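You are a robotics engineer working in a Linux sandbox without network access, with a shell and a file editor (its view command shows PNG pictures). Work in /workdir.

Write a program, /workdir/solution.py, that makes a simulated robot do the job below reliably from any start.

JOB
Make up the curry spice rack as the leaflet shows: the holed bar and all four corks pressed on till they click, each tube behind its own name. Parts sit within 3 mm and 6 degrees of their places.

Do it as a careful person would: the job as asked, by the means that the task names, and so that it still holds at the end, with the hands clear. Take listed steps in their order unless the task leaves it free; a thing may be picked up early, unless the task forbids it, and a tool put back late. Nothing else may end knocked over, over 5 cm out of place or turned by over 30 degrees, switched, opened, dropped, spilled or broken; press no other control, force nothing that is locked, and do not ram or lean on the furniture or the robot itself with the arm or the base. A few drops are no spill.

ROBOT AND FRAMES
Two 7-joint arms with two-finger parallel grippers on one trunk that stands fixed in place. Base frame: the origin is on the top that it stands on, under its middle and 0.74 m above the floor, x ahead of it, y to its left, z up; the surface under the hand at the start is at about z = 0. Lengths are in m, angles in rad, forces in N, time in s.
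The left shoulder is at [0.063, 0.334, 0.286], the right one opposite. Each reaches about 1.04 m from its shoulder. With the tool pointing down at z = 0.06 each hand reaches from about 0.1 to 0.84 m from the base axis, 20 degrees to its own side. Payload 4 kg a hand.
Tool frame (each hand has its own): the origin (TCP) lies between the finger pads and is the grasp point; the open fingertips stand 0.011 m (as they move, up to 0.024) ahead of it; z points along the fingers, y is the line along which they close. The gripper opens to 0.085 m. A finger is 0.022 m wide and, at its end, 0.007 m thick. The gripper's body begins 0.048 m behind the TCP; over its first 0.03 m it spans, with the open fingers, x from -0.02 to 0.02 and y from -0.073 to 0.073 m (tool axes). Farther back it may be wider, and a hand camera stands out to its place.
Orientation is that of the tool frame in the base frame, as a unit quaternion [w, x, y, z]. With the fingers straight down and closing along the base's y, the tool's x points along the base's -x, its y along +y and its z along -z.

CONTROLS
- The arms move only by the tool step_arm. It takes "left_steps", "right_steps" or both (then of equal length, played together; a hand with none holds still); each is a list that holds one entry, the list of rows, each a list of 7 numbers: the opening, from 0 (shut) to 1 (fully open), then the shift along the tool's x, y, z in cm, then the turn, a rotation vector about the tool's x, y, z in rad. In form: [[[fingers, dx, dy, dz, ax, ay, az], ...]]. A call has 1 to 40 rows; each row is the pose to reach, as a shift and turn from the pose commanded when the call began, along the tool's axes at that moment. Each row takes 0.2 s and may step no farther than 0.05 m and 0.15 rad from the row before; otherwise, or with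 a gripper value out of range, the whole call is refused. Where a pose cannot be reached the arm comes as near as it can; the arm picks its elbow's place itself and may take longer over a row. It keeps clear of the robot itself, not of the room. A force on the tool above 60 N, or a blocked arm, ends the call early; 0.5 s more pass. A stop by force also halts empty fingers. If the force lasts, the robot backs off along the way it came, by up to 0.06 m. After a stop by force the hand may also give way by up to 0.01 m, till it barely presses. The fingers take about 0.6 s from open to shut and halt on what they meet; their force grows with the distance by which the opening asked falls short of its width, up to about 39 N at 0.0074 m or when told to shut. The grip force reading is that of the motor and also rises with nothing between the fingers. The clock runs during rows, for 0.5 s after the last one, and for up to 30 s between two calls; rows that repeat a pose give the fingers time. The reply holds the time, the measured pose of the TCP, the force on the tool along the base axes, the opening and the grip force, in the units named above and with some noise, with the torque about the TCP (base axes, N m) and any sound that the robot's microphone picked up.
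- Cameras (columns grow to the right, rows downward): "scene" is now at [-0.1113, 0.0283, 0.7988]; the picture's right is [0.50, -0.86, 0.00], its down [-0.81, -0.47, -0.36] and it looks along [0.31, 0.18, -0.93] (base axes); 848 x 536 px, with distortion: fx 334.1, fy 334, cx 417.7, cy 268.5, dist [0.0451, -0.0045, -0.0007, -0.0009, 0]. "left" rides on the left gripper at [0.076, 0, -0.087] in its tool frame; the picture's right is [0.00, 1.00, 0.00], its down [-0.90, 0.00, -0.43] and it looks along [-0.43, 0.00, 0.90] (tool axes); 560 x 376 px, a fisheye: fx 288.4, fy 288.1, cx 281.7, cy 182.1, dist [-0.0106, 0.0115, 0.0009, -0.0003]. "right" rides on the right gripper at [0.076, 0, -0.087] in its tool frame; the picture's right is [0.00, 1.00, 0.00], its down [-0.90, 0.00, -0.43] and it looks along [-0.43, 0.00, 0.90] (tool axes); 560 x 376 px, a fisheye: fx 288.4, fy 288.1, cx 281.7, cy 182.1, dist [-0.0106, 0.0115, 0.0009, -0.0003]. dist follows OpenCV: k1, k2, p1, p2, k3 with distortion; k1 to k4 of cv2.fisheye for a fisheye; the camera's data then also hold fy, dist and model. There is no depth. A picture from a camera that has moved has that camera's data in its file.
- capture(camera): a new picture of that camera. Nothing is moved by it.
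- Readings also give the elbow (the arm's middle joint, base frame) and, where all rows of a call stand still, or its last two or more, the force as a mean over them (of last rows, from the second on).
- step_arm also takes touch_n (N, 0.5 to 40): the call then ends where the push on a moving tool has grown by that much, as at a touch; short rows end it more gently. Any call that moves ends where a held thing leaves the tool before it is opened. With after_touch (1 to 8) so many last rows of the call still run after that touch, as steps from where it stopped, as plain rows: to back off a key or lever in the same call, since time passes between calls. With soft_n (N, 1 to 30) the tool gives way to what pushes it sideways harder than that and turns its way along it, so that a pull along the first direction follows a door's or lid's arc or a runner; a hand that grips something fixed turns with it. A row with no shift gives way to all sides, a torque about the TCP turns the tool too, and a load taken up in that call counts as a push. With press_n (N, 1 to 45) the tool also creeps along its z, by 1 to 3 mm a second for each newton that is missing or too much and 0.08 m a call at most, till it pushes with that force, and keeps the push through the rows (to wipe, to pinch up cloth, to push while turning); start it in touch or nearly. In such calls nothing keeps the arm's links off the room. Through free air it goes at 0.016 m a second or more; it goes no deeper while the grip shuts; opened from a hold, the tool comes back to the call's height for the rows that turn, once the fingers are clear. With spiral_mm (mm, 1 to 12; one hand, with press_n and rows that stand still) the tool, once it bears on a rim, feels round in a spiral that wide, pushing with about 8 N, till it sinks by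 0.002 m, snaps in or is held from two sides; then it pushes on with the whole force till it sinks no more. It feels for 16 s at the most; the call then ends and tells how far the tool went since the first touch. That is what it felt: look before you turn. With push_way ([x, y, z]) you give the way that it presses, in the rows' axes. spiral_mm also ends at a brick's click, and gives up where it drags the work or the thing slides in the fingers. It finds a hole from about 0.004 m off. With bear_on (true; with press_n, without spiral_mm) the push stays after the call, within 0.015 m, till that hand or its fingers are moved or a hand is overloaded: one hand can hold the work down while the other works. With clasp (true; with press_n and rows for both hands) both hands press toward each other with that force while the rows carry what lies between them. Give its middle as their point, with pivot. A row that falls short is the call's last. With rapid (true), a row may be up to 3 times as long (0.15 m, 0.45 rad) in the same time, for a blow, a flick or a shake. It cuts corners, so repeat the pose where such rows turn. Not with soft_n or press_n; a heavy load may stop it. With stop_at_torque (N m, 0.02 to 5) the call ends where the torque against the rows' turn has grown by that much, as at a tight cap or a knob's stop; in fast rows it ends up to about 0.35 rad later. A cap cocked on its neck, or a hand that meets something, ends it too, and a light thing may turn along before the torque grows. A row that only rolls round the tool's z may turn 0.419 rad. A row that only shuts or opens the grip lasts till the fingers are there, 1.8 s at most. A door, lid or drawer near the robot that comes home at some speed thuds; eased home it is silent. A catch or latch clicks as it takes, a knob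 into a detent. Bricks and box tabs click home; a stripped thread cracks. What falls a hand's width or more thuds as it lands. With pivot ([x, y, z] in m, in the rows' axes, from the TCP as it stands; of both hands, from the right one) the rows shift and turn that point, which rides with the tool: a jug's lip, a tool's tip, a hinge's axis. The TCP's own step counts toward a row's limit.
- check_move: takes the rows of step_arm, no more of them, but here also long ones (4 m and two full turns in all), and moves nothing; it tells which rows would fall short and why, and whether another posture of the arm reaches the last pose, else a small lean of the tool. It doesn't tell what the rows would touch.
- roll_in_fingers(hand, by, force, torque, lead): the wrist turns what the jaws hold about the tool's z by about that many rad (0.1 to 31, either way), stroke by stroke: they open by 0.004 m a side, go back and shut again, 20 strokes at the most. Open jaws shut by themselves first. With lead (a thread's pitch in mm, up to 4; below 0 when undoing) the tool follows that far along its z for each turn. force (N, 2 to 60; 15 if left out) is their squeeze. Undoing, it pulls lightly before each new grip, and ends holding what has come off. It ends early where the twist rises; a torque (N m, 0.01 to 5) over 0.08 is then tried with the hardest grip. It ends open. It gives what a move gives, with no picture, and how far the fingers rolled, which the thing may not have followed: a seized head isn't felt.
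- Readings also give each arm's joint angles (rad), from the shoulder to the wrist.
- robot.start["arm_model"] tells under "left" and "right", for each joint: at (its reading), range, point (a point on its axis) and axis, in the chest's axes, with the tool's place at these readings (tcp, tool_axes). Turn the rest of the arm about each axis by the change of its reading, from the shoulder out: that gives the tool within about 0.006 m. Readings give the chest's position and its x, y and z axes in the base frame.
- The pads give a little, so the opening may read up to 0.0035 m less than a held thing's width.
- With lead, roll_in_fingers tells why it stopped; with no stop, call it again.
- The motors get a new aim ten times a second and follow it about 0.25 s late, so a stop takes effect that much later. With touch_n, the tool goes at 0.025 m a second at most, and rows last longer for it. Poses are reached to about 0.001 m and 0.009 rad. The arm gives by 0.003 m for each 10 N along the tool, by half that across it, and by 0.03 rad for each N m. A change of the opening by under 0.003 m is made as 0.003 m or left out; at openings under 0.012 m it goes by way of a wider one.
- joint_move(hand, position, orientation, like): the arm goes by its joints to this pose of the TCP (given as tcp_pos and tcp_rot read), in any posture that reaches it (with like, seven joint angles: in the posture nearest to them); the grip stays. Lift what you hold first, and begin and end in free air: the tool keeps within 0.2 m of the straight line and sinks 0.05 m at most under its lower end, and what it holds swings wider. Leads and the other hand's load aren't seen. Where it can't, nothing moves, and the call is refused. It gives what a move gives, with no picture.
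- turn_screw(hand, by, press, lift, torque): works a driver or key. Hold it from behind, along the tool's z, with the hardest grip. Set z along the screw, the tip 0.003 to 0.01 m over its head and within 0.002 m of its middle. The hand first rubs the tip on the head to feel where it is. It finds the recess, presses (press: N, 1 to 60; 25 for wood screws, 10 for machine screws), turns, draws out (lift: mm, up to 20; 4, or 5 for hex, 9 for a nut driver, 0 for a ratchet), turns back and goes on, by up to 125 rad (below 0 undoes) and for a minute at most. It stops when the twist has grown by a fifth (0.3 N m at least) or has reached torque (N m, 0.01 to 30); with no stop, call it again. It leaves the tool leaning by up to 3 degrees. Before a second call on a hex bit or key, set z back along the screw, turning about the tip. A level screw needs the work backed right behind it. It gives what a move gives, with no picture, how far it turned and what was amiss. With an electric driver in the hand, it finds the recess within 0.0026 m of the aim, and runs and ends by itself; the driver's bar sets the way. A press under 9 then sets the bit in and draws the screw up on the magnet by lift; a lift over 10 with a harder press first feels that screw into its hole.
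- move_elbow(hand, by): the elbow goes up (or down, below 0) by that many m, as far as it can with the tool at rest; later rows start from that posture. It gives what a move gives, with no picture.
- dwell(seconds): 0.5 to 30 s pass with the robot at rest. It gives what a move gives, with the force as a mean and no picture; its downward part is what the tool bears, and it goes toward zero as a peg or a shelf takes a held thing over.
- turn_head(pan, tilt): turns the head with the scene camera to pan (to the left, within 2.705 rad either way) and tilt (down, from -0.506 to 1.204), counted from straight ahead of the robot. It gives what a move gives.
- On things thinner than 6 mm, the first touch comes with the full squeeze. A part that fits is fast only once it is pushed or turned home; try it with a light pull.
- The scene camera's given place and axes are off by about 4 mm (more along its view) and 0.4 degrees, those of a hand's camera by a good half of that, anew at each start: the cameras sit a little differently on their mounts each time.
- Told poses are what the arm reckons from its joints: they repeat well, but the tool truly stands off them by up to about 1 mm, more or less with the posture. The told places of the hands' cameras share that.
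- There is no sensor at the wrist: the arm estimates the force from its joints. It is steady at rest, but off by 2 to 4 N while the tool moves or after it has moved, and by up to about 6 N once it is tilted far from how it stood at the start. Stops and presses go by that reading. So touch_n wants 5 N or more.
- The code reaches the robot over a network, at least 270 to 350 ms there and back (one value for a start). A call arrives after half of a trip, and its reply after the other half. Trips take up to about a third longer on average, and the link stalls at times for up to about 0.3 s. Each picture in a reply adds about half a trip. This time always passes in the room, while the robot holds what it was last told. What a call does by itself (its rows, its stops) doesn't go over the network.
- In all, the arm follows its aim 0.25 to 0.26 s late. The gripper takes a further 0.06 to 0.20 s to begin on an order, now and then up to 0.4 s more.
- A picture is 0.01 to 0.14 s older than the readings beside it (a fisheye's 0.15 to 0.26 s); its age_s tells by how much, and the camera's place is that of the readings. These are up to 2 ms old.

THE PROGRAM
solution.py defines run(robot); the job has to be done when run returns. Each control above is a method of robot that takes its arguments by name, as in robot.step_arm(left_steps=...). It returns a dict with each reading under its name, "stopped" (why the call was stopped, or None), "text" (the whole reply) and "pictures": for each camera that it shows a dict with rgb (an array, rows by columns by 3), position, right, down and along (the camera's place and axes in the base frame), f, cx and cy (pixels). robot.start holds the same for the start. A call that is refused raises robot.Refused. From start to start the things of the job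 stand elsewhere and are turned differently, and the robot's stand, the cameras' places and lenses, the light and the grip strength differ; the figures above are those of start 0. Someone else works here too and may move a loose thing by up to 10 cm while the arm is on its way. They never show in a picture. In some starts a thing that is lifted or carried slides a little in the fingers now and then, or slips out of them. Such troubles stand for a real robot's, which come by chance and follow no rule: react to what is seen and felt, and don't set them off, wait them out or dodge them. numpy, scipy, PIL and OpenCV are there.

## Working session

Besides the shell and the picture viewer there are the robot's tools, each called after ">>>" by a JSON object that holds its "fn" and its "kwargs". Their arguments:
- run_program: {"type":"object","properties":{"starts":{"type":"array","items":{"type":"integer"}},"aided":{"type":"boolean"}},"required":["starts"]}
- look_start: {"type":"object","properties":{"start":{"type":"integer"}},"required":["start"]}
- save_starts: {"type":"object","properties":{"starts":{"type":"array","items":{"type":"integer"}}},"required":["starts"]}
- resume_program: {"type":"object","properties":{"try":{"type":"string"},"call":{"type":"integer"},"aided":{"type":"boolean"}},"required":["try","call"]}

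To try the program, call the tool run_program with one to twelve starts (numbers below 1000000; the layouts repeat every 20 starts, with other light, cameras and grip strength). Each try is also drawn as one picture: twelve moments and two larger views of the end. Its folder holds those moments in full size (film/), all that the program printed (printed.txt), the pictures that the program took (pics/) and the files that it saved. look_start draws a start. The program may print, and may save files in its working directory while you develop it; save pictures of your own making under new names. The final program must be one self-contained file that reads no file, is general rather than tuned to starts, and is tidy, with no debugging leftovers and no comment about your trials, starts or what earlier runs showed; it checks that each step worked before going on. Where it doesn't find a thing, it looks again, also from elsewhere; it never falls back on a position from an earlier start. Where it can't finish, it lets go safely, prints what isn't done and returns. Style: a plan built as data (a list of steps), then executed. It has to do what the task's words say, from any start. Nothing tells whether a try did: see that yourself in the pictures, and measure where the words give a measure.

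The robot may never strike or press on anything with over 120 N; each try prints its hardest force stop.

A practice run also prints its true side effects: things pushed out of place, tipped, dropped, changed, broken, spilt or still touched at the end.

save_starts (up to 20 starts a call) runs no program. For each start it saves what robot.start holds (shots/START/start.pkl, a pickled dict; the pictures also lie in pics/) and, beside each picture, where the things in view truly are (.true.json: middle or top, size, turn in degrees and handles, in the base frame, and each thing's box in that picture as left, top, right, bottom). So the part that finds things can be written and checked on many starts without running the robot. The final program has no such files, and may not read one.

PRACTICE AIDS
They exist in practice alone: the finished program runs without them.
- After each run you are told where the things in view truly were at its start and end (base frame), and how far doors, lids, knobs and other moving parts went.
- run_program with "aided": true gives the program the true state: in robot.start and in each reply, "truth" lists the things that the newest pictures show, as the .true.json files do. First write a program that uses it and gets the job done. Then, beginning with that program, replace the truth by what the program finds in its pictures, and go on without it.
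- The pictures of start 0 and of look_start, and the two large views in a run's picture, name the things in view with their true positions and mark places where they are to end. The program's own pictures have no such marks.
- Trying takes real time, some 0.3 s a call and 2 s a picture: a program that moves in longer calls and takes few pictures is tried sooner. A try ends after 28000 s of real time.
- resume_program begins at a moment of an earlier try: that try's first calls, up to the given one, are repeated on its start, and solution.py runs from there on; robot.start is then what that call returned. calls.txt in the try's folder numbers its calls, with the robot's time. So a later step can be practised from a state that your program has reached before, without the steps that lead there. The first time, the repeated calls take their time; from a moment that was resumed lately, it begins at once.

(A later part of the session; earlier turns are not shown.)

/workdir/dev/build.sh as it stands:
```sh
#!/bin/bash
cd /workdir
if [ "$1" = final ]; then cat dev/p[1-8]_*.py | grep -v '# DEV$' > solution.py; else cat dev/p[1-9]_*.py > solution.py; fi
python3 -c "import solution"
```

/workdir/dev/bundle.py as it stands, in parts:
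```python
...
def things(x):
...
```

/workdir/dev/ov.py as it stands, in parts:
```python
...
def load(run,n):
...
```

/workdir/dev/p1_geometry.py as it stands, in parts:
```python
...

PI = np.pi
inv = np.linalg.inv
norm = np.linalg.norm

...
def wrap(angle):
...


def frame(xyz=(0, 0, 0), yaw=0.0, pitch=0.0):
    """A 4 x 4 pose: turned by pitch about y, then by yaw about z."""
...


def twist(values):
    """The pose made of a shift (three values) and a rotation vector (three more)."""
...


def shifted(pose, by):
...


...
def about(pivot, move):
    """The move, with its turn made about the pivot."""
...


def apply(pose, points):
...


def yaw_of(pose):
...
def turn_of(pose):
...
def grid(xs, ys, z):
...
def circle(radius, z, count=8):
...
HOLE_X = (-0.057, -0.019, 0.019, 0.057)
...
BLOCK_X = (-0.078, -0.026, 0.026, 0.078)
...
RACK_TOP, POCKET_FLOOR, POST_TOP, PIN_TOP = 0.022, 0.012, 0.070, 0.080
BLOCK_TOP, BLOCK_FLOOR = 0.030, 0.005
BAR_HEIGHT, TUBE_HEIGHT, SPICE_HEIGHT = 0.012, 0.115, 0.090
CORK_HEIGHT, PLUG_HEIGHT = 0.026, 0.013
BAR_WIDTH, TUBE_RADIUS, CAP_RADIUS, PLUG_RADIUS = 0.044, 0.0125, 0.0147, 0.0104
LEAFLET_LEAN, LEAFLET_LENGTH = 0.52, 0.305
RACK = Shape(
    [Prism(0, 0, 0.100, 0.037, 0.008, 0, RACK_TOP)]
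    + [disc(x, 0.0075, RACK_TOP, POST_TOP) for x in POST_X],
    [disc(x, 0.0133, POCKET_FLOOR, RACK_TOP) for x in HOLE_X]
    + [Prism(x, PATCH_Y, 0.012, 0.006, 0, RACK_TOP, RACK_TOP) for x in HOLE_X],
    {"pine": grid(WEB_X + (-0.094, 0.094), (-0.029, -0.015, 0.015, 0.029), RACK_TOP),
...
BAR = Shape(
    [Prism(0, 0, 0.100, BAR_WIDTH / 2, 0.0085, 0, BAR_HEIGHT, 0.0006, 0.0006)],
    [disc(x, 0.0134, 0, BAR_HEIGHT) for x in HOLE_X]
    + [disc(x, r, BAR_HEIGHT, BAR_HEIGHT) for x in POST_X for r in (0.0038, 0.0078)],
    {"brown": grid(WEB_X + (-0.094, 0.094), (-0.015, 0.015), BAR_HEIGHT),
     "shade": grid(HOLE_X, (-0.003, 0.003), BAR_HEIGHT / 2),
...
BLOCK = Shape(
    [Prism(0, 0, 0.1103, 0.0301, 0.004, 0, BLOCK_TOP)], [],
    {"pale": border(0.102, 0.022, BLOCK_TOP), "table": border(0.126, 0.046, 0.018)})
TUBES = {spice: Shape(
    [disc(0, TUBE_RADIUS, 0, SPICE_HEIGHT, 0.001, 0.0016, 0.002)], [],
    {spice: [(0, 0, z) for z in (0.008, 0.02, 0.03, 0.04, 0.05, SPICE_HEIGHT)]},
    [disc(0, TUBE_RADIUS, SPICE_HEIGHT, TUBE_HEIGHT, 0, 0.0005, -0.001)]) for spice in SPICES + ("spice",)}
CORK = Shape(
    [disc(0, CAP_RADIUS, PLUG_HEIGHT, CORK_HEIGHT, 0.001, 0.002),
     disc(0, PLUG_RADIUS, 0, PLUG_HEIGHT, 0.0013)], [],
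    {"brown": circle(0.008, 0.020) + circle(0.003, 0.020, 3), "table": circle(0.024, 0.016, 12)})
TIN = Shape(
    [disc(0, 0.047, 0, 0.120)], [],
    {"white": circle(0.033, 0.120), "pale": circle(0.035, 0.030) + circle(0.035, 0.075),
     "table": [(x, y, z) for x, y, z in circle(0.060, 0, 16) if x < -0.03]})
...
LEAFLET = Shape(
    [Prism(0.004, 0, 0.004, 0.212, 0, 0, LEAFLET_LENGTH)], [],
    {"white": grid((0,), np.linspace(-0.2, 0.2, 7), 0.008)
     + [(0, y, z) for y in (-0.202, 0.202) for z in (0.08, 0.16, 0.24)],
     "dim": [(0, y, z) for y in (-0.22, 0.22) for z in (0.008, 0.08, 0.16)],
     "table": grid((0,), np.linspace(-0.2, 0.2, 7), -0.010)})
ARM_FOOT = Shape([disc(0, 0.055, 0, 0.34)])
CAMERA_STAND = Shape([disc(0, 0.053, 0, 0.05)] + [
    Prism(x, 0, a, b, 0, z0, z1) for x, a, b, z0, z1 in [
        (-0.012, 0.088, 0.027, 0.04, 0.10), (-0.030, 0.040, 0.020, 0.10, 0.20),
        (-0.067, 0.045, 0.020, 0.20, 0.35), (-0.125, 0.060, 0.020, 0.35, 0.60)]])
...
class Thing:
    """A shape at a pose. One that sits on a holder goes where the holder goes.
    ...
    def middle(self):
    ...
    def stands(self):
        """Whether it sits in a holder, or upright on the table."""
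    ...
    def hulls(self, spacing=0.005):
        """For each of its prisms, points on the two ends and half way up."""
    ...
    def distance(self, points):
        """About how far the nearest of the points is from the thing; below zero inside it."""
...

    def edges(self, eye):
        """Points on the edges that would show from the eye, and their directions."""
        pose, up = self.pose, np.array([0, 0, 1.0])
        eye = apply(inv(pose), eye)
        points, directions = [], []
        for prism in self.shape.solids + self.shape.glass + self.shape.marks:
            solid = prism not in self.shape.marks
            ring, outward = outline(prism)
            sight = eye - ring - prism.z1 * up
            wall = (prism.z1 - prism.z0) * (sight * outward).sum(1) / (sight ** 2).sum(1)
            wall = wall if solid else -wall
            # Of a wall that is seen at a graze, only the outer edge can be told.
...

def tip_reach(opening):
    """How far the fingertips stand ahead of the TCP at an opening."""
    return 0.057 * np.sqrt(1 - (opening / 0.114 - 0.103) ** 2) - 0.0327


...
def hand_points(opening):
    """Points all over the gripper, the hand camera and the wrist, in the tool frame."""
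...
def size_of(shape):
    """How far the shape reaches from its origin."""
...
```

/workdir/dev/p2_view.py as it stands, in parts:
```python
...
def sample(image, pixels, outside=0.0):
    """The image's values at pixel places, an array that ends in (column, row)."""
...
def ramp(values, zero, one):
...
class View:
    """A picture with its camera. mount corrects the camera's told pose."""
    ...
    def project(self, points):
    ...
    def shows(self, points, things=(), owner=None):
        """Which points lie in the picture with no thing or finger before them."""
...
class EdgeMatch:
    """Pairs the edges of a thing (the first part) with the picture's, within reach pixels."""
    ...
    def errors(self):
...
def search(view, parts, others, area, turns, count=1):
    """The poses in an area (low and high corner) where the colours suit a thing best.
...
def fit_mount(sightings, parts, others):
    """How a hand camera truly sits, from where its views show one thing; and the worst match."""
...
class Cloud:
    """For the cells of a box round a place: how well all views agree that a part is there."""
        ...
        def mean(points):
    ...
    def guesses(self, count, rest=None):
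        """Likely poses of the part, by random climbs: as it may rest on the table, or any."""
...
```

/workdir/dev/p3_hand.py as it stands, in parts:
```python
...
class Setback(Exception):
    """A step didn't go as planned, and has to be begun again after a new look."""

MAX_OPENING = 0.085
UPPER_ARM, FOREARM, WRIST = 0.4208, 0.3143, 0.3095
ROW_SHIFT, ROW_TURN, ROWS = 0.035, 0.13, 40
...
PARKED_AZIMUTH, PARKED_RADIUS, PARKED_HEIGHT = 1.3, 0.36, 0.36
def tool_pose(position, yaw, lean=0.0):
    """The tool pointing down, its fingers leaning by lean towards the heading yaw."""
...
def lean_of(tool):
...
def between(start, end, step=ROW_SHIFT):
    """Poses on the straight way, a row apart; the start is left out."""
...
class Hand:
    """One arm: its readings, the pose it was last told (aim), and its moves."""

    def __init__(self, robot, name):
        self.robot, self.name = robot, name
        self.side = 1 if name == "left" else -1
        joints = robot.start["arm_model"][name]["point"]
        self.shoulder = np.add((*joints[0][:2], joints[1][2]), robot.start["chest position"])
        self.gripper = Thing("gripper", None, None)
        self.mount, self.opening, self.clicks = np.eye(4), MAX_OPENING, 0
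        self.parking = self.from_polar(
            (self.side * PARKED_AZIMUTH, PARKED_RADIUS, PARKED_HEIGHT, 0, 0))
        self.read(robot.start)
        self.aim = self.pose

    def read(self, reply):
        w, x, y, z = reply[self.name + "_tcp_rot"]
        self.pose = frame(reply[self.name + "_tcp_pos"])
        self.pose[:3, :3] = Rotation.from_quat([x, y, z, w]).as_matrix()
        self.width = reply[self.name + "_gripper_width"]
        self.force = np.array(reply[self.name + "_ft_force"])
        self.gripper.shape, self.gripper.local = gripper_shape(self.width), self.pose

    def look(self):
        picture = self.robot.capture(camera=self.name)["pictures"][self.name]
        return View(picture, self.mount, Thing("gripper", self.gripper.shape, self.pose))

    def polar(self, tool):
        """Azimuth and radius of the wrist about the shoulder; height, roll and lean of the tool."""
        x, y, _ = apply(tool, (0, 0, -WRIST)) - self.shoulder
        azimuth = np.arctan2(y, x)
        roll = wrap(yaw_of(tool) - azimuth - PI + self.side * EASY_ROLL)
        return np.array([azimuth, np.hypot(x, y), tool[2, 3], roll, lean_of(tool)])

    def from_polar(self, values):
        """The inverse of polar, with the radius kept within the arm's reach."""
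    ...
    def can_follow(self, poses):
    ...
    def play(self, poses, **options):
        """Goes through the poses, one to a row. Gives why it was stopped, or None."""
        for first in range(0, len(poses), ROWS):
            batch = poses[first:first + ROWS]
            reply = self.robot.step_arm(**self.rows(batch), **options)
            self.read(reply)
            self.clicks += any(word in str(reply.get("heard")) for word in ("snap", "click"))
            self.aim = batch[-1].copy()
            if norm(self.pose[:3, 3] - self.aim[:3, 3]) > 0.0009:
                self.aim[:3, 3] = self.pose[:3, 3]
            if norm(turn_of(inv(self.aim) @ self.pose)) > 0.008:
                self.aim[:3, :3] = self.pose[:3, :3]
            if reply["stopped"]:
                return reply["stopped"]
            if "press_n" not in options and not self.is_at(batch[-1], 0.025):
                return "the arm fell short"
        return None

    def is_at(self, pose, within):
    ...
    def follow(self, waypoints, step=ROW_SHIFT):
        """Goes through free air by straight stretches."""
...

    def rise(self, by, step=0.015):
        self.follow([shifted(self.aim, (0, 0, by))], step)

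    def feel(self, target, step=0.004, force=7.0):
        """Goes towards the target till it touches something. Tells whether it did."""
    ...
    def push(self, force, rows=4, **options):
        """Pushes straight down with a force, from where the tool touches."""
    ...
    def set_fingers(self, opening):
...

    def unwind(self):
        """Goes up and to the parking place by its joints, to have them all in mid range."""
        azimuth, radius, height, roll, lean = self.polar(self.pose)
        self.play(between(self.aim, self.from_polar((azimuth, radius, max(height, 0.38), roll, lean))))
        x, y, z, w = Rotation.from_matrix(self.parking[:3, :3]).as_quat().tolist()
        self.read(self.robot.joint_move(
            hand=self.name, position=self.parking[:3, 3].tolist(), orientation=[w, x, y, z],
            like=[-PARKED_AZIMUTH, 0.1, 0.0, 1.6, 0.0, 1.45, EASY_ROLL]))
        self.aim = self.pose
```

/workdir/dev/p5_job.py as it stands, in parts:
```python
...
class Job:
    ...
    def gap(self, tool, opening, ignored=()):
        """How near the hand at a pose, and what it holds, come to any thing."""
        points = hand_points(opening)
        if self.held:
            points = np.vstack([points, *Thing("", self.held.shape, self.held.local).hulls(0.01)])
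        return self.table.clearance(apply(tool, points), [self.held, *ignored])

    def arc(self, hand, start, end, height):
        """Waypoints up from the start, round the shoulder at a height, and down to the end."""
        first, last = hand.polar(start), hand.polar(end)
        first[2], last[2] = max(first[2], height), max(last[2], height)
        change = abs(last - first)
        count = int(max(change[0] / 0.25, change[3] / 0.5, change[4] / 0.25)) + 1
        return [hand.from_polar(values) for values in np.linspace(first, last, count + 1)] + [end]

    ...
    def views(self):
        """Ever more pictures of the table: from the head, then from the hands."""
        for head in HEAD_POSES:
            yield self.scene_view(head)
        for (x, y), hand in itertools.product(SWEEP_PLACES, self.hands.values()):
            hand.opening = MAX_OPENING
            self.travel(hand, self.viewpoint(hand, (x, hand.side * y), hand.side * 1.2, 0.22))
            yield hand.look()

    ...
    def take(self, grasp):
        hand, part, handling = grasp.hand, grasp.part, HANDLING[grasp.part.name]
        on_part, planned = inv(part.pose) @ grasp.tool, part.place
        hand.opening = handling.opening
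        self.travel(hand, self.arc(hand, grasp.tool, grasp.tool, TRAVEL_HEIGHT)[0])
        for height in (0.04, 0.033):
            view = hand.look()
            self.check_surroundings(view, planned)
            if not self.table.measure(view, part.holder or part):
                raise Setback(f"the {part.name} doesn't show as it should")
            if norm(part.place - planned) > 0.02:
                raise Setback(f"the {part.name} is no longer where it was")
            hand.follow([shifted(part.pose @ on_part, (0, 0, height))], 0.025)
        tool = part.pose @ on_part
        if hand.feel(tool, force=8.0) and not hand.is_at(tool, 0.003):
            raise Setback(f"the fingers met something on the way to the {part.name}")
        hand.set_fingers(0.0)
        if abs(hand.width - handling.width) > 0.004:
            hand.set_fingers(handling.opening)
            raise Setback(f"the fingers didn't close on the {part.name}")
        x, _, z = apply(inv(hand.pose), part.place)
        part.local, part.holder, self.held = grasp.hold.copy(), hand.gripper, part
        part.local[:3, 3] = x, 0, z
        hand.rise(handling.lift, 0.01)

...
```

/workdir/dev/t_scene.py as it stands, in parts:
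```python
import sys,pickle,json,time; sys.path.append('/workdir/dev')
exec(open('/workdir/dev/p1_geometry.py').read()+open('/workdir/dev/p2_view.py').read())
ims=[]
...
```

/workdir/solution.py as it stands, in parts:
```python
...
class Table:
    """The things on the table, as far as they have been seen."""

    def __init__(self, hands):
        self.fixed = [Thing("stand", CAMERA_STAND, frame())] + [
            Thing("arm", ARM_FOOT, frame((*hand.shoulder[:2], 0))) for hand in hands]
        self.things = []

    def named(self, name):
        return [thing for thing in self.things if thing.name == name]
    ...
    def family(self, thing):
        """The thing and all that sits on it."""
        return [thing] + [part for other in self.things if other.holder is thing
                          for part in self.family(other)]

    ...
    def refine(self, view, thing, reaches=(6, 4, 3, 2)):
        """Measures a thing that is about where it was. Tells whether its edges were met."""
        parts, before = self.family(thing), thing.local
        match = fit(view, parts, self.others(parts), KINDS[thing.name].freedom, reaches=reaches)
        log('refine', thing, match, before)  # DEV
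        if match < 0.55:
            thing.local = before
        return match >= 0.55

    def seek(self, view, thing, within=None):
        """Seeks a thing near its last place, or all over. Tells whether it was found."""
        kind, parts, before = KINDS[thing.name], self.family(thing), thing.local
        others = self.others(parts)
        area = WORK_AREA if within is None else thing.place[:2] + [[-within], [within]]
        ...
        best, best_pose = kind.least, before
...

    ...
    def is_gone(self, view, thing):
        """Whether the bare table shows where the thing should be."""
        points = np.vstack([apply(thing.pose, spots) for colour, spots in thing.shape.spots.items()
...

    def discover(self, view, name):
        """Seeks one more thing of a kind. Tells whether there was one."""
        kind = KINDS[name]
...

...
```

```bash
cd /workdir && python3 - <<'EOF'
p='dev/p3_hand.py'
s=open(p).read()
s=s.replace('''    """One arm: its readings, the pose it was last told (aim), and its moves."""''','''    """One arm: its readings, the pose it was last told (aim), what it holds, and its moves."""''')
s=s.replace('''        self.gripper = Thing("gripper", None, None)
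''','''        self.gripper, self.load = Thing("gripper", None, None), None
''')
s=s.replace('''        self.force = np.array(reply[self.name + "_ft_force"])
''','''        self.joints = reply[self.name + "_joint angles"]
        self.force = np.array(reply[self.name + "_ft_force"])  # DEV
''')
s=s.replace('''    def polar(self, tool):''','''    def points(self):
        """Points all over the hand and its load, in the tool frame."""
        points = [hand_points(round(max(self.width, self.opening), 3))]
        if self.load:
            points += Thing("", self.load.shape, self.load.local).hulls(0.01)
        return np.vstack(points)

    def polar(self, tool):''')
s=s.replace('''            if reply["stopped"]:
                return reply["stopped"]
''','''            if self.load and self.width < EMPTY_WIDTH:
                raise Setback(f"the {self.leave_load().name} slipped out of the fingers")
            if reply["stopped"]:
                return reply["stopped"]
''')
s=s.replace("MAX_OPENING = 0.085\n","MAX_OPENING, EMPTY_WIDTH = 0.085, 0.0102\n")
s=s.replace('''    def rise(self, by, step=0.015):
        self.follow([shifted(self.aim, (0, 0, by))], step)
''','''    def shift(self, by, step=0.015):
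        self.follow([shifted(self.aim, by)], step)
''')
s=s.replace('''    def unwind(self):''','''    def leave_load(self):
        """Takes the load to be somewhere on the table below, and gives it."""
        part, self.load = self.load, None
        lowest = np.vstack(part.hulls())[:, 2].min()
        part.local, part.holder, part.doubtful = shifted(part.pose, -lowest * UP), None, True
        return part

    def let_go(self, opening):
        self.leave_load()
        self.set_fingers(opening)

    def unwind(self):''')
s=s.replace('''        self.play(between(self.aim, self.from_polar((azimuth, radius, max(height, 0.38), roll, lean))))
''','''        if height < PARKED_HEIGHT - 0.01:
            self.play(between(self.aim, self.from_polar((azimuth, radius, 0.38, roll, lean))))
''')
open(p,'w').write(s)
p='dev/p1_geometry.py'
s=open(p).read()
s=s.replace("PI = np.pi\n","PI = np.pi\nUP = np.array([0, 0, 1.0])\n")
a=s.index("    def edges(self, eye)"); b=s.index("def tip_reach")
import re
body=s[a:b].replace("        pose, up = self.pose, np.array([0, 0, 1.0])\n","        pose = self.pose\n")
body=re.sub(r'\bup\b','UP',body)
s=s[:a]+body+s[b:]
open(p,'w').write(s)
EOF
cat > dev/p4_world.py <<'EOF'
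# ---------------------------------------------------------------- what is where

WORK_AREA = np.array([(-0.12, -0.62), (0.72, 0.68)])
MOVED_AT_MOST = 0.13
ON_TABLE = (0.01, 0.01, 0, 0, 0, 0.1)
ROUND_ON_TABLE = (0.01, 0.01, 0, 0, 0, 0)
ANYHOW = (0.01, 0.01, 0.01, 0.3, 0.3, 0.3)
ANY_TURN = np.arange(-36, 36) * PI / 36
HALF_TURN = np.arange(-18, 18) * PI / 36
ON_SIDE, ON_EDGE, OVER = frame(pitch=PI / 2), twist((0, 0, 0, PI / 2, 0, 0)), frame(pitch=PI)
GOOD_MATCH = 0.55
# How a kind of thing is sought: its shape and usual pose, the yaws to try, how it may be off,
# and the least product of colour score and edge match that is taken for it. A part that can
# fall also has a colour, and other ways to rest on the table.
Kind = namedtuple("Kind", "shape pose turns freedom least colour rests", defaults=(None, ()))
KINDS = {
    "leaflet": Kind(LEAFLET, frame(pitch=LEAFLET_LEAN), np.arange(-15, 16) * 0.04, ON_TABLE, 0.30),
    "rack": Kind(RACK, frame(), ANY_TURN, ON_TABLE, 0.35),
    "block": Kind(BLOCK, frame(yaw=-PI / 2), HALF_TURN, ON_TABLE, 0.40),
    "tin": Kind(TIN, frame(), [0.0], ROUND_ON_TABLE, 0.33),
    "bar": Kind(BAR, frame(), HALF_TURN, ON_TABLE, 0.50, "brown", [ON_EDGE]),
    "cork": Kind(CORK, frame(), [0.0], ROUND_ON_TABLE, 0.52, "spice",
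                 [ON_SIDE, frame(pitch=1.2), OVER]),
    **{spice: Kind(TUBES[spice], frame(), [0.0], ROUND_ON_TABLE, 0.40, spice, [ON_SIDE])
       for spice in SPICES}}
STOCK = {"leaflet": 1, "rack": 1, "block": 1, "bar": 1, "cork": 4, **dict.fromkeys(SPICES, 1)}


class Table:
    """The things on the table, as far as they have been seen."""

    def __init__(self, hands):
        self.fixed = [Thing("stand", CAMERA_STAND, frame())] + [
            Thing("arm", ARM_FOOT, frame((*hand.shoulder[:2], 0))) for hand in hands]
        self.things = []

    def named(self, name):
        return [thing for thing in self.things if thing.name == name]

    def loose(self):
        return [thing for thing in self.things if thing.holder is None]

    def missing(self):
        return {name for name, count in STOCK.items()
                if sum(not thing.doubtful for thing in self.named(name)) < count}

    def family(self, thing):
        """The thing and all that sits on it."""
        return [thing] + [part for other in self.things if other.holder is thing
                          for part in self.family(other)]

    def others(self, parts):
        return [thing for thing in self.fixed + self.things if thing not in parts]

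    def sure_others(self, parts):
        return [thing for thing in self.others(parts) if not thing.doubtful]

    def forget(self, thing):
        parts = self.family(thing)
        self.things = [other for other in self.things if other not in parts]

    def clearance(self, points, ignored=(), most=0.05):
        """How near the points come to any thing."""
        gap = most
        for thing in self.others(ignored):
            near = norm(points - thing.place, axis=1) < size_of(thing.shape) + gap
            if near.any():
                gap = min(gap, thing.distance(points[near]))
        return gap

    def free_places(self, part):
        """Some places with room for a part, near the middle where both hands reach."""
        room = min(size_of(part.shape) + 0.06, 0.13)
        places = sorted(np.array(grid(np.arange(6, 16) * 0.03, np.arange(-11, 12) * 0.03, 0.02)),
                        key=lambda place: 0.06 * norm(place[:2] - (0.3, 0))
                        - self.clearance(place[None], [part], room))
        chosen = []
        for place in places:
            if all(norm(place - other) > 0.07 for other in chosen):
                chosen.append(place)
        return chosen[:4]

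    def refine(self, view, thing):
        """Measures a thing that is about where it was. Tells whether its edges were met."""
        parts, before = self.family(thing), thing.local
        match = fit([view], parts, self.sure_others(parts), KINDS[thing.name].freedom)
        log('refine', thing, match, before)  # DEV
        if match < GOOD_MATCH:
            thing.local = before
        return match >= GOOD_MATCH

    def seek(self, view, thing, within=None, freedom=None):
        """Seeks a thing near its last place, or all over. Tells whether it was found."""
        kind, parts, before = KINDS[thing.name], self.family(thing), thing.local
        others = self.sure_others(parts)
        area = WORK_AREA if within is None else thing.place[:2] + [[-within], [within]]
        reaches = (3, 2, 2) if view.gripper is None else (8, 5, 3, 2)
        best, best_pose = kind.least, before
        for score, pose in search(view, parts, others, area, kind.turns, 5):
            if score > best:
                thing.local = pose
                match = fit([view], parts, others, freedom or kind.freedom, reaches=reaches)
                if score * match > best:
                    best, best_pose = score * match, thing.local
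        thing.local = best_pose
        log('seek', thing, best, before)  # DEV
        return best_pose is not before

    def measure(self, view, thing):
        return self.refine(view, thing) or self.seek(view, thing, MOVED_AT_MOST)

    def is_gone(self, view, thing):
        """Whether the bare table shows where the thing should be."""
        points = np.vstack([apply(thing.pose, spots) for colour, spots in thing.shape.spots.items()
                            if colour not in ("table", "shade", "dim")])
        points = points[view.shows(points, self.others(self.family(thing)))]
        return len(points) > 3 and sample(view.colours["table"], view.project(points)).mean() > 0.4

    def recheck(self, view, thing):
        """Follows a thing that has been moved; doubts one that should show and doesn't."""
        points = thing.edges(view.eye)[0]
        if view.shows(points, self.others(self.family(thing))).mean() < 0.5:
            return
        before = thing.local
        if not self.measure(view, thing):
            thing.doubtful = self.is_gone(view, thing)
        elif view.gripper is None and norm(thing.place - before[:3, 3]) < 0.01:
            thing.local = before

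    def take_stock(self, view):
        """Brings the table up to date with a picture. Gives the things that are new."""
        for thing in self.loose():
            if not thing.doubtful:
                self.recheck(view, thing)
            if thing.doubtful and not KINDS[thing.name].colour:
                thing.doubtful = not self.seek(view, thing)
        known = list(self.things)
        for name in ("leaflet", "rack", "block", "bar", "cork"):
            while len(self.named(name)) < STOCK[name] and self.discover(view, name):
                pass
        return [thing for thing in self.loose() if thing not in known]

    def add(self, name, place=(0, 0, 0)):
        self.things.append(Thing(name, KINDS[name].shape, shifted(KINDS[name].pose, place)))
        return self.things[-1]

    def discover(self, view, name):
        """Seeks one more thing of a kind. Tells whether there was one."""
        thing = self.add(name)
        if name == "block":
            self.things += [Thing(spice, TUBES["spice"], frame((x, 0, BLOCK_FLOOR)), thing)
                            for spice, x in zip(SPICES, BLOCK_X)]
        found = self.seek(view, thing) and (name != "block" or self.name_tubes(view, thing))
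        if not found:
            self.forget(thing)
        return found

    def name_tubes(self, view, block):
        """Names the tubes in the block by the colours of their spices, if these are clear."""
        tubes = self.family(block)[1:]
        body = [(x, y, z) for z in (0.032, 0.04, 0.048, 0.056, SPICE_HEIGHT)
                for x, y, _ in circle(TUBE_RADIUS * (0.5 if z == SPICE_HEIGHT else 1), z)]
        suits = {}
        for tube, spice in itertools.product(tubes, SPICES):
            points = apply(tube.pose, body)
            pixels = view.project(points[view.shows(points, self.others([]), tube)])
            suits[tube, spice] = sample(view.colours[spice], pixels).sum() / (len(pixels) + 1)
        ranked = sorted((-sum(suits[pair] for pair in zip(tubes, order)), order)
                        for order in itertools.permutations(tube.name for tube in tubes))
        log('tubes', ranked[:2])  # DEV
        if len(tubes) > 1 and ranked[1][0] - ranked[0][0] < 0.2:
            return False
        for tube, spice in zip(tubes, ranked[0][1]):
            tube.name, tube.shape = spice, TUBES[spice]
        return True

    def patches(self, view, name):
        """The places on the table that have a part's colour and no known thing, the best first."""
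        kind, covered = KINDS[name], view.covered(self.sure_others([]))
        mask = ((view.colours[kind.colour] > 0.5) & ~covered).astype(np.uint8)
        cell = 0.003
        nx, ny = ((WORK_AREA[1] - WORK_AREA[0]) / cell).astype(int)
        ground = np.full((nx, ny, 3), 0.012)
        ground[..., :2] = WORK_AREA[0] + np.moveaxis(np.indices((nx, ny)), 0, -1) * cell
        pixels = view.project(ground)
        mask = cv2.morphologyEx(sample(mask, pixels), cv2.MORPH_OPEN, np.ones((3, 3)))
        bare = sample(np.maximum(view.colours["table"], 0.7 * covered, dtype=np.float32), pixels)
        count, labels = cv2.connectedComponents(mask)
        found = []
        for label in range(1, count):
            patch = (labels == label).astype(np.uint8)
            around = cv2.dilate(patch, np.ones((13, 13))) > cv2.dilate(patch, np.ones((7, 7)))
            if 20 < patch.sum() < 2000 and bare[around].mean() > 0.6:
                found.append((min(patch.sum(), 80) * bare[around].mean(), ground[patch > 0].mean(0)))
        return [place for _, place in sorted(found, key=lambda pair: -pair[0])]

    def locate(self, views, part, seats=()):
        """Finds how a part lies near its place, or on one of the seats. Tells whether it did."""
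        kind, others, before = KINDS[part.name], self.sure_others([part]), part.local
        cloud = Cloud(views, part, kind.colour, others, part.middle)
        findings = [(GOOD_MATCH, before, None)]
        for rest in [kind.pose, *kind.rests, None]:
            for score, pose in cloud.guesses(12 if rest is None else 4, rest):
                if score < 0.2:
                    continue
                part.local = pose
                match = fit(views, [part], others, ANYHOW if rest is None else ON_TABLE,
                            reaches=(8, 6, 4, 3, 2))
                hull = np.vstack(part.hulls(0.003))
                gap = self.clearance(hull, [thing for thing in self.things if thing not in others])
                log('  guess', part, match, pose, f'score {score:.2f} gap {gap:.4f}', rest is None)  # DEV
                if min(gap, hull[:, 2].min()) > -0.015 and (rest is not None or gap < 0.02):
                    findings.append((match - 0.06 * (rest is None), part.local, None))
        for seat in seats:
            part.local = seat.pose
            match = fit(views, [part], others, (0.0005,) * 3 + (0, 0, 0.003), reaches=(3, 2))
            log('  seat', part, match, seat.pose)  # DEV
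            if norm(part.place - seat.place) < 0.003:
                findings.append((match + 0.05, seat.local, seat.holder))
        _, part.local, part.holder = max(findings, key=lambda finding: finding[0])
        log('locate', part, _, before)  # DEV
        return part.local is not before


EOF
cat > dev/p5_rig.py <<'EOF'
# ---------------------------------------------------------------- getting about and looking

TRAVEL_HEIGHT = 0.20
HEAD_POSES = ((0.0, 1.15), (0.45, 1.0), (-0.45, 1.0))
# Roll of the hand, its height, and how far short of the rack it stands.
CALIBRATION_VIEWS = ((-1.9, 0.24, 0.0), (-0.8, 0.14, -0.02), (0.3, 0.19, 0.05),
                     (1.2, 0.14, 0.0), (2.2, 0.20, -0.04))
SWEEP_PLACES = ((0.15, 0.0), (0.12, 0.14), (0.30, 0.08), (0.42, 0.15), (0.36, 0.34),
                (0.25, 0.50), (0.55, 0.38))


def arc(hand, start, end, height):
    """Waypoints up from the start, round the shoulder at a height, and down to the end."""
    first, last = hand.polar(start), hand.polar(end)
    first[2], last[2] = max(first[2], height), max(last[2], height)
    change = abs(last - first)
    count = int(max(change[0] / 0.25, change[3] / 0.5, change[4] / 0.25)) + 1
    return [hand.from_polar(values) for values in np.linspace(first, last, count + 1)] + [end]


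class Rig:
    """The robot at the table: moves that keep clear of the things, and pictures of them."""

    def __init__(self, robot):
        self.robot = robot
        self.hands = [Hand(robot, name) for name in ("left", "right")]
        self.table = Table(self.hands)
        self.head, self.scene_shift = None, np.zeros(3)

    def gap(self, hand, tool):
        """How near the hand at a pose, and what it holds, come to any thing."""
        return self.table.clearance(apply(tool, hand.points()), [hand.load])

    def way(self, hand, target):
        """Waypoints to a pose, over all that stands in the way."""
        for height in np.arange(0.11 if hand.load else TRAVEL_HEIGHT, 0.42, 0.03):
            way = arc(hand, hand.aim, target, height)
            poses = [p for a, b in zip(way[:-2], way[1:-1]) for p in between(a, b, 0.02)]
            if all(min(self.gap(hand, pose), self.gap(hand, shifted(pose, -0.02 * UP))) > 0.012
                   for pose in poses):
                break
        return way

    def travel(self, hand, target):
        self.park_all(but=hand)
        hand.follow(self.way(hand, target))

    def park_all(self, but=None):
        for hand in self.hands:
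            if hand is not but and not hand.is_at(hand.parking, 0.03):
                way = self.way(hand, hand.parking)
                if hand.can_follow(way):
                    hand.follow(way)
                if abs(hand.joints[2]) > 0.6 or not hand.is_at(hand.parking, 0.03):
                    hand.unwind()

    def hand_view(self, hand, place, roll, height, short=0.0):
        """A hand's picture of a place, from the nearest pose that is clear and within reach."""
        self.park_all(but=hand)
        x, y = np.subtract(place[:2], hand.shoulder[:2])
        for z in height + np.arange(10) * 0.03:
            tool = hand.from_polar((np.arctan2(y, x), np.hypot(x, y), z, roll, 0))
            values = hand.polar(tool @ frame((short, 0, 0)))
            values[1] = np.clip(values[1], 0.25, 0.62)
            tool = hand.from_polar(values)
            if (self.table.clearance(apply(tool, hand_points(MAX_OPENING))) > 0.03
                    and hand.can_follow(self.way(hand, tool))):
                self.travel(hand, tool)
                if hand.opening < MAX_OPENING:
                    hand.set_fingers(MAX_OPENING)
                break
        return hand.look()

    def scene_view(self, head=HEAD_POSES[0]):
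        self.park_all()
        if head != self.head:
            self.robot.turn_head(pan=head[0], tilt=head[1])
            self.head = head
        view = View(self.robot.capture(camera="scene")["pictures"]["scene"])
        view.told = shifted(view.told, self.scene_shift)
        return view

    def views(self):
        """Ever more pictures of the table: from the head, then from the hands."""
        for head in HEAD_POSES:
            yield self.scene_view(head)
        for hand, (x, y) in itertools.product(self.hands, SWEEP_PLACES):
            yield self.hand_view(hand, (x, hand.side * y), hand.side * 1.2, 0.22)

    def close_views(self, part):
        """Pictures of a part's place from three sides."""
        hand = min(self.hands, key=lambda h: abs(norm((part.middle - h.shoulder)[:2]) - 0.4))
        height = 0.08 + size_of(part.shape)
        return [self.hand_view(hand, part.middle, roll, height) for roll in (-1.9, 0, 1.9)]

    def calibrate_hand(self, hand, rack):
        sightings, flat = {}, rack.local
        for roll, height, short in CALIBRATION_VIEWS:
            view = self.hand_view(hand, rack.place, roll, height, short)
            if self.table.seek(view, rack, 0.03, (0.01, 0.01, 0.005, 0, 0, 0.1)):
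                sightings[view] = rack.local
            rack.local = flat
        if len(sightings) < len(CALIBRATION_VIEWS) - 1:
            raise Setback("the rack is no longer where it was")
        mount, match = fit_mount(sightings, [rack], self.table.others([rack]))
        log('mount', (mount[:3, 3] * 1000).round(2), (turn_of(mount) * 1000).round(1), len(sightings))  # DEV
        log('calib', rack, match, flat)  # DEV
        if match < 0.65 or norm(mount[:2, 3]) > 0.008:
            rack.local = flat
            raise Setback("the pictures of the rack don't agree")
        hand.mount = mount

    def calibrate_scene(self, rack):
        """Shifts what the scene camera sees onto what the hands have measured."""
        measured = rack.local
        if self.table.seek(self.scene_view(), rack, 0.025):
            self.scene_shift = measured[:3, 3] - rack.place
            for thing in self.table.loose():
                thing.local = shifted(thing.local, self.scene_shift)
            rack.local = measured


EOF
rm dev/p5_job.py
cat > dev/p6_grasp.py <<'EOF'
# ---------------------------------------------------------------- choosing grasps

# How a part is taken and put: its width; the height on it that the pads take, and how far
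# the fingertips reach past that; the yaws of the hand on it; the yaws that it may have on
# its seat, each with a cost; and how far over its seat it first meets what takes it.
Handling = namedtuple("Handling", "width height depth spins seatings entry")
ACROSS_ROW = [turn + skew for turn in (0, PI) for skew in (0, -PI / 6, PI / 6)]
ALL_ROUND = np.arange(24) * PI / 12
HANDLING = {
    "bar": Handling(BAR_WIDTH, 0.006, 0.0045, (0, PI), {0: 0, PI: 0}, PIN_TOP - POST_TOP),
    "cork": Handling(2 * CAP_RADIUS, 0.020, 0.0065, ALL_ROUND,
                     {turn: abs(np.sin(turn)) for turn in ACROSS_ROW}, PLUG_HEIGHT),
    **dict.fromkeys(SPICES, Handling(2 * TUBE_RADIUS, 0.090, 0.006, ACROSS_ROW, {0: 0, PI: 8},
                                     POST_TOP + BAR_HEIGHT - POCKET_FLOOR))}
LEANS = np.arange(-3, 4) * 0.17
WIDE_LEANS = np.arange(-6, 7) * 0.16
FINGER_ROOM, BACK_OFF, OUT_OF_BLOCK = 0.013, 0.04, 0.085

# A place for the pads on a part: the point, the hand's yaw, the width there, how far the
# fingertips go past it, and the change of lean that brings the part nearer to upright.
Grip = namedtuple("Grip", "point yaw width depth righting")
# A way to take a part: the tool's pose, the part's pose in it, and the shift that lifts it.
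Grasp = namedtuple("Grasp", "cost hand part grip tool hold lift")


def plain_grips(part):
    handling = HANDLING[part.name]
    return [Grip(apply(part.pose, handling.height * UP), yaw_of(part.pose) + spin,
                 handling.width, handling.depth, 0) for spin in handling.spins]


def fallen_bar_grips(bar):
    length, breadth, thickness = bar.pose[:3, :3].T
    for sign, x in itertools.product((-1, 1), (0, -0.02, 0.02)):
        yaw = np.arctan2(sign * length[1], sign * length[0])
        across = frame(yaw=yaw)[:3, 1]
        width = BAR_WIDTH * abs(breadth @ across) + BAR_HEIGHT * abs(thickness @ across)
        yield Grip(bar.middle + x * length, yaw, width, 0.0045 + 0.016 * abs(breadth[2]),
                   -np.arcsin(sign * length[2]))


def fallen_round_grips(part):
    handling, axis = HANDLING[part.name], part.pose[:3, 2]
    heading = np.arctan2(axis[1], axis[0])
    if part.name != "cork":
        places = [(height, handling.width) for height in (0.09, 0.075, 0.06)]
    elif axis[2] < -0.8:
        places = [(PLUG_HEIGHT / 3, 2 * PLUG_RADIUS)]
    else:
        places = [(handling.height, handling.width)]
    upended = abs(axis[2]) > 0.98
    for (height, width), yaw in itertools.product(
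            places, ALL_ROUND[::2] if upended else (heading, heading + PI)):
        tilt = np.arctan2(axis @ frame(yaw=yaw)[:3, 0], axis[2])
        for righting in [tilt] if abs(tilt) < 2 else [wrap(tilt - PI / 2), wrap(tilt + PI / 2)]:
            yield Grip(apply(part.pose, height * UP), yaw, width, handling.depth, righting)


def shifting_grips(part):
    """Grips that only get a part out of a tight place, as it lies."""
    grips = fallen_bar_grips(part) if part.name == "bar" else fallen_round_grips(part)
    for grip in grips:
        yield grip._replace(righting=0)
        if part.name == "cork" and abs(part.pose[2, 2]) < 0.5:
            yield Grip(part.middle, grip.yaw + PI / 2, CORK_HEIGHT, grip.depth, 0)


def pose_cost(table, hand, tool, lift, opening, ignored):
    """How unfit a pose is for taking or putting a part; infinite if impossible."""
    poses = [tool, shifted(tool, lift)]
    strain, points = max(map(hand.strain, poses)), hand_points(round(opening, 3))
    heights = apply(tool, points)[:, 2] + 0.1 * np.minimum(points[:, 2], 0)
    if np.isinf(strain) or heights.min() < 0.001:
        return np.inf
    gap = min(table.clearance(apply(pose, points), ignored, 0.02) for pose in poses)
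    if gap < 0.002:
        return np.inf
    return strain + 4 * abs(lean_of(tool)) + 8 * ramp(gap, 0.02, 0.002) ** 2


def grasps(rig, part, grips, leans):
    """The ways in which a hand can take a part by one of the grips."""
    for grip, hand, lean in itertools.product(grips, rig.hands, leans):
        tips = tool_pose(grip.point, grip.yaw, lean) @ frame(grip.depth * UP)
        sunk = 0.0015 + 0.011 * abs(np.sin(lean)) - tips[2, 3]
        tool = shifted(tips, max(sunk, 0) * UP) @ frame(-tip_reach(grip.width) * UP)
        lift = OUT_OF_BLOCK * UP if part.holder else -BACK_OFF * tool[:3, 2]
        points = hand_points(round(grip.width, 3))
        if (abs(lean + grip.righting) < 1
                and part.distance(apply(tool, points[points[:, 2] < -0.04])) > 0.003):
            cost = pose_cost(rig.table, hand, tool, lift, grip.width + FINGER_ROOM, [part])
            if np.isfinite(cost):
                yield Grasp(cost, hand, part, grip, tool, inv(tool) @ part.pose, lift)


def seatings(table, hand, part, hold, seat):
    """The ways to put a part, held so, on a seat: (cost, yaw on the seat), the best first."""
    handling = HANDLING[part.name]
    costs = [(extra + pose_cost(table, hand, seat.pose @ frame(yaw=turn) @ inv(hold),
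                                (handling.entry + 0.02) * UP, handling.width + FINGER_ROOM,
                                [part, seat.holder]), turn)
             for turn, extra in handling.seatings.items()]
    return sorted(pair for pair in costs if np.isfinite(pair[0]))


def moves_to_seat(rig, part, seat):
    """The ways for one hand to take a standing part to a seat: (cost, grasp, the tool there)."""
    known = {}
    for grasp in grasps(rig, part, plain_grips(part), LEANS):
        hand = grasp.hand
        if part.name == "cork":
            grasp = grasp._replace(hold=grasp.hold @ frame(yaw=grasp.grip.yaw - yaw_of(part.pose)))
        key = hand, tuple(grasp.hold.round(3).flat)
        if key not in known:
            known[key] = seatings(rig.table, hand, part, grasp.hold, seat)
        for cost, turn in known[key][:2]:
            put = seat.pose @ frame(yaw=turn) @ inv(grasp.hold)
            swing = abs(hand.polar(put)[3] - hand.polar(grasp.tool)[3])
            yield grasp.cost + cost + 0.15 * swing + abs(grasp.hold[0, 1]), grasp, put


def restings(table, hand, part, hold, lean, places):
    """The ways to set a part, held so, down on the table: (cost, tool), the best first."""
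    held = Thing("", part.shape, hold)
    hull, opening = np.vstack(held.hulls()), HANDLING[part.name].width + FINGER_ROOM
    tips = np.array(grid((-0.013, 0.013), (0,), tip_reach(0) + 0.001))
    found = []
    for (rank, place), yaw in itertools.product(enumerate(places), ALL_ROUND[::2]):
        tool = tool_pose((0, 0, 0), yaw, lean)
        x, y, _ = place - apply(tool, held.middle)
        tool = shifted(tool, (x, y, -apply(tool, np.vstack([hull, tips]))[:, 2].min()))
        gap = table.clearance(apply(tool, hull), [part])
        cost = pose_cost(table, hand, tool, BACK_OFF * UP, opening, [part])
        if np.isfinite(cost) and gap > 0.008:
            found.append((cost + 0.5 * rank + 4 * ramp(gap, 0.05, 0.008), tool))
    return sorted(found, key=lambda pair: pair[0])


def moves_to_table(rig, part, grips):
    """The ways to take a part to a free place: (cost, grasp, the tool there)."""
    places = rig.table.free_places(part)
    ranked = sorted(grasps(rig, part, list(grips), WIDE_LEANS),
                    key=lambda g: g.cost + 4 * abs(lean_of(g.tool) + g.grip.righting))
    for grasp in ranked[:40]:
        lean = lean_of(grasp.tool) + grasp.grip.righting
        for cost, put in restings(rig.table, grasp.hand, part, grasp.hold, lean, places)[:1]:
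            yield grasp.cost + cost, grasp, put


def best_move(moves):
    """The grasp of the best move that the arm finds it can carry through, or None."""
    for cost, grasp, put in sorted(moves, key=lambda move: move[0])[:40]:
        hand, lifted = grasp.hand, shifted(grasp.tool, grasp.lift)
        log('grasp', hand.name, round(cost, 2), hand.polar(grasp.tool).round(2), hand.polar(put).round(2))  # DEV
        height = TRAVEL_HEIGHT + 0.07 * (grasp.part.name in SPICES)
        if hand.can_follow(arc(hand, hand.aim, lifted, TRAVEL_HEIGHT) + [grasp.tool, lifted]
                           + arc(hand, lifted, put, height)):
            return grasp
    return None


EOF
cat > dev/p7_job.py <<'EOF'
# ---------------------------------------------------------------- the job

TRIES = 8
PRESS_FORCES = (15, 20, 25, 30, 35, 40, 45)
IN_FINGERS = (0.0004, 0.0005, 0.001, 0.003, 0.01, 0.005)
# Where to aim, in the rack's axes, each time that a part doesn't go in.
AIMS = ((0, 0), (0, 0), (0.0017, 0), (-0.0017, 0), (0, 0.0015), (0, -0.0015))


class Job:
    """The steps of the plan. Each may be begun again after a setback."""

    def __init__(self, robot):
        self.rig = Rig(robot)
        self.table = self.rig.table
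        self.calibrated, self.written_off = False, set()
        self.grasp = None
        # The seats that the part in hand may fall into, and the parts that have clicked.
        self.near_seats, self.clicked = [], set()

    @property
    def rack(self):
        return self.table.named("rack")[0]

    # ---- finding

    def examine(self, part):
        """Looks closely at a doubtful part; forgets it if it isn't there."""
        seats = [seat for seat in self.near_seats if seat.name == part.name]
        for _ in range(2):
            place = part.middle
            part.local, part.holder = part.pose, None
            if not self.table.locate(self.rig.close_views(part), part, seats):
                self.table.forget(part)
                return
            if norm((part.middle - place)[:2]) < 0.04:
                break
        part.doubtful = False

    def clear_doubts(self, view, examined):
        """Examines the doubtful parts, and patches in a view that may be missing ones."""
        for part in self.table.loose():
            if part.doubtful and KINDS[part.name].colour:
                self.examine(part)
        for name in sorted(self.table.missing() - self.written_off):
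            for place in self.table.patches(view, name)[:2] if KINDS[name].colour else []:
                if name in self.table.missing() and all(norm(place - p) > 0.03 for p in examined):
                    examined.append(place)
                    part = self.table.add(name, (*place[:2], 0))
                    part.doubtful = True
                    self.examine(part)

    def survey(self, *needed):
        """Looks till all things are accounted for, or at the least the needed ones."""
        self.written_off -= set(needed)
        examined = []
        for view in self.rig.views():
            for thing in self.table.take_stock(view):
                thing.doubtful = self.calibrated and thing.name in HANDLING
            if self.calibrated:
                self.clear_doubts(view, examined)
            if self.table.missing() <= self.written_off:
                break
        self.rig.park_all()
        self.written_off = self.table.missing()
        for name in needed:
            if all(thing.doubtful for thing in self.table.named(name)):
                raise Setback(f"the {name} can't be found")

    # ---- taking

    def home_in(self, grasp):
        """Brings the hand before a standing part, by its own pictures. Gives the pose to grip."""
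        hand, part = grasp.hand, grasp.part
        root, name, planned = part.holder or part, part.name, part.pose
        for _ in range(2):
            view = hand.look()
            if not self.table.measure(view, root):
                root.doubtful = True
                raise Setback(f"the {root.name} doesn't show as it should")
            for thing in self.table.loose():
                if thing is not root and thing.name in STOCK and not thing.doubtful \
                        and thing.distance(part.middle[None]) < 0.12:
                    self.table.recheck(view, thing)
            if root is not part:
                self.table.name_tubes(view, root)
            tool = part.pose @ inv(planned) @ grasp.tool
            if (part.name != name or norm((tool - grasp.tool)[:3, 3]) > 0.02
                    or not self.table.missing() <= self.written_off
                    or self.table.clearance(apply(tool, hand.points()), [part]) < 0):
                raise Setback(f"things round the {name} are no longer as they were")
            hand.follow([shifted(tool, BACK_OFF * grasp.lift / norm(grasp.lift))], 0.025)
        return tool

    def take(self, grasp):
        hand, part = grasp.hand, grasp.part
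        tool, lifted = grasp.tool, shifted(grasp.tool, grasp.lift)
        hand.opening = opening = grasp.grip.width + FINGER_ROOM
        if part.stands:
            self.rig.travel(hand, arc(hand, lifted, lifted, TRAVEL_HEIGHT)[0])
            tool = self.home_in(grasp)
        else:
            self.rig.travel(hand, lifted)
        if not hand.feel(tool, force=8.0) or hand.is_at(tool, 0.003):
            hand.set_fingers(0.0)
        slack = 0.004 if part.stands else grasp.grip.width - EMPTY_WIDTH
        if hand.opening > 0 or abs(hand.width - grasp.grip.width) > slack:
            (part.holder or part).doubtful = True
            hand.set_fingers(opening)
            hand.shift(grasp.lift)
            raise Setback(f"the fingers didn't close on the {part.name}")
        self.grasp = grasp._replace(hold=grasp.hold.copy())
        if part.stands:
            self.grasp.hold[[0, 2], 3] = apply(inv(hand.pose), part.place)[[0, 2]]
        if part.holder:
            self.near_seats.append(Thing(part.name, None, part.local, part.holder))
        part.local, part.holder, hand.load = self.grasp.hold, hand.gripper, part
        hand.shift(grasp.lift, 0.01)

    def set_down(self, hand, righting=0.0):
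        """Sets the hand's load down at a free place on the table."""
        part = hand.load
        for _, tool in restings(self.table, hand, part, part.local, lean_of(hand.aim) + righting,
                                self.table.free_places(part))[:20]:
            above = shifted(tool, BACK_OFF * UP)
            if hand.can_follow(self.rig.way(hand, above) + [tool]):
                break
        else:
            raise Setback(f"there is no room to set the {part.name} down")
        self.rig.travel(hand, above)
        hand.feel(shifted(tool, -0.004 * UP), 0.003, 6.0)
        on_edge = part.name == "bar" and hand.width < BAR_WIDTH / 2
        hand.let_go(hand.width + FINGER_ROOM)
        if on_edge:
            hand.shift(0.025 * UP)
            hand.shift(0.03 * hand.aim[:3, 1] + 0.01 * UP, 0.004)
        hand.shift(-BACK_OFF * hand.aim[:3, 2], 0.008)

    def fetch(self, seat):
        """Takes a part for a seat; one that lies badly is first stood at a free place."""
        for _ in range(5):
            self.survey("rack", seat.name)
            if self.part_on(seat):
                return
            self.near_seats = [seat]
            parts = [p for p in self.table.named(seat.name) if p not in self.table.family(self.rack)]
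            if not parts:
                raise Setback(f"no {seat.name} can be found")
            fallen = [part for part in parts if not part.stands]
            righting = fallen_bar_grips if seat.name == "bar" else fallen_round_grips
            grasp = best_move(move for part in parts if part.stands
                              for move in moves_to_seat(self.rig, part, seat))
            if grasp:
                self.take(grasp)
                return
            for chosen, grips in ((fallen, righting), (parts, shifting_grips)):
                grasp = grasp or best_move(move for part in chosen
                                           for move in moves_to_table(self.rig, part, grips(part)))
            if grasp is None:
                break
            self.take(grasp)
            self.set_down(grasp.hand, grasp.grip.righting)
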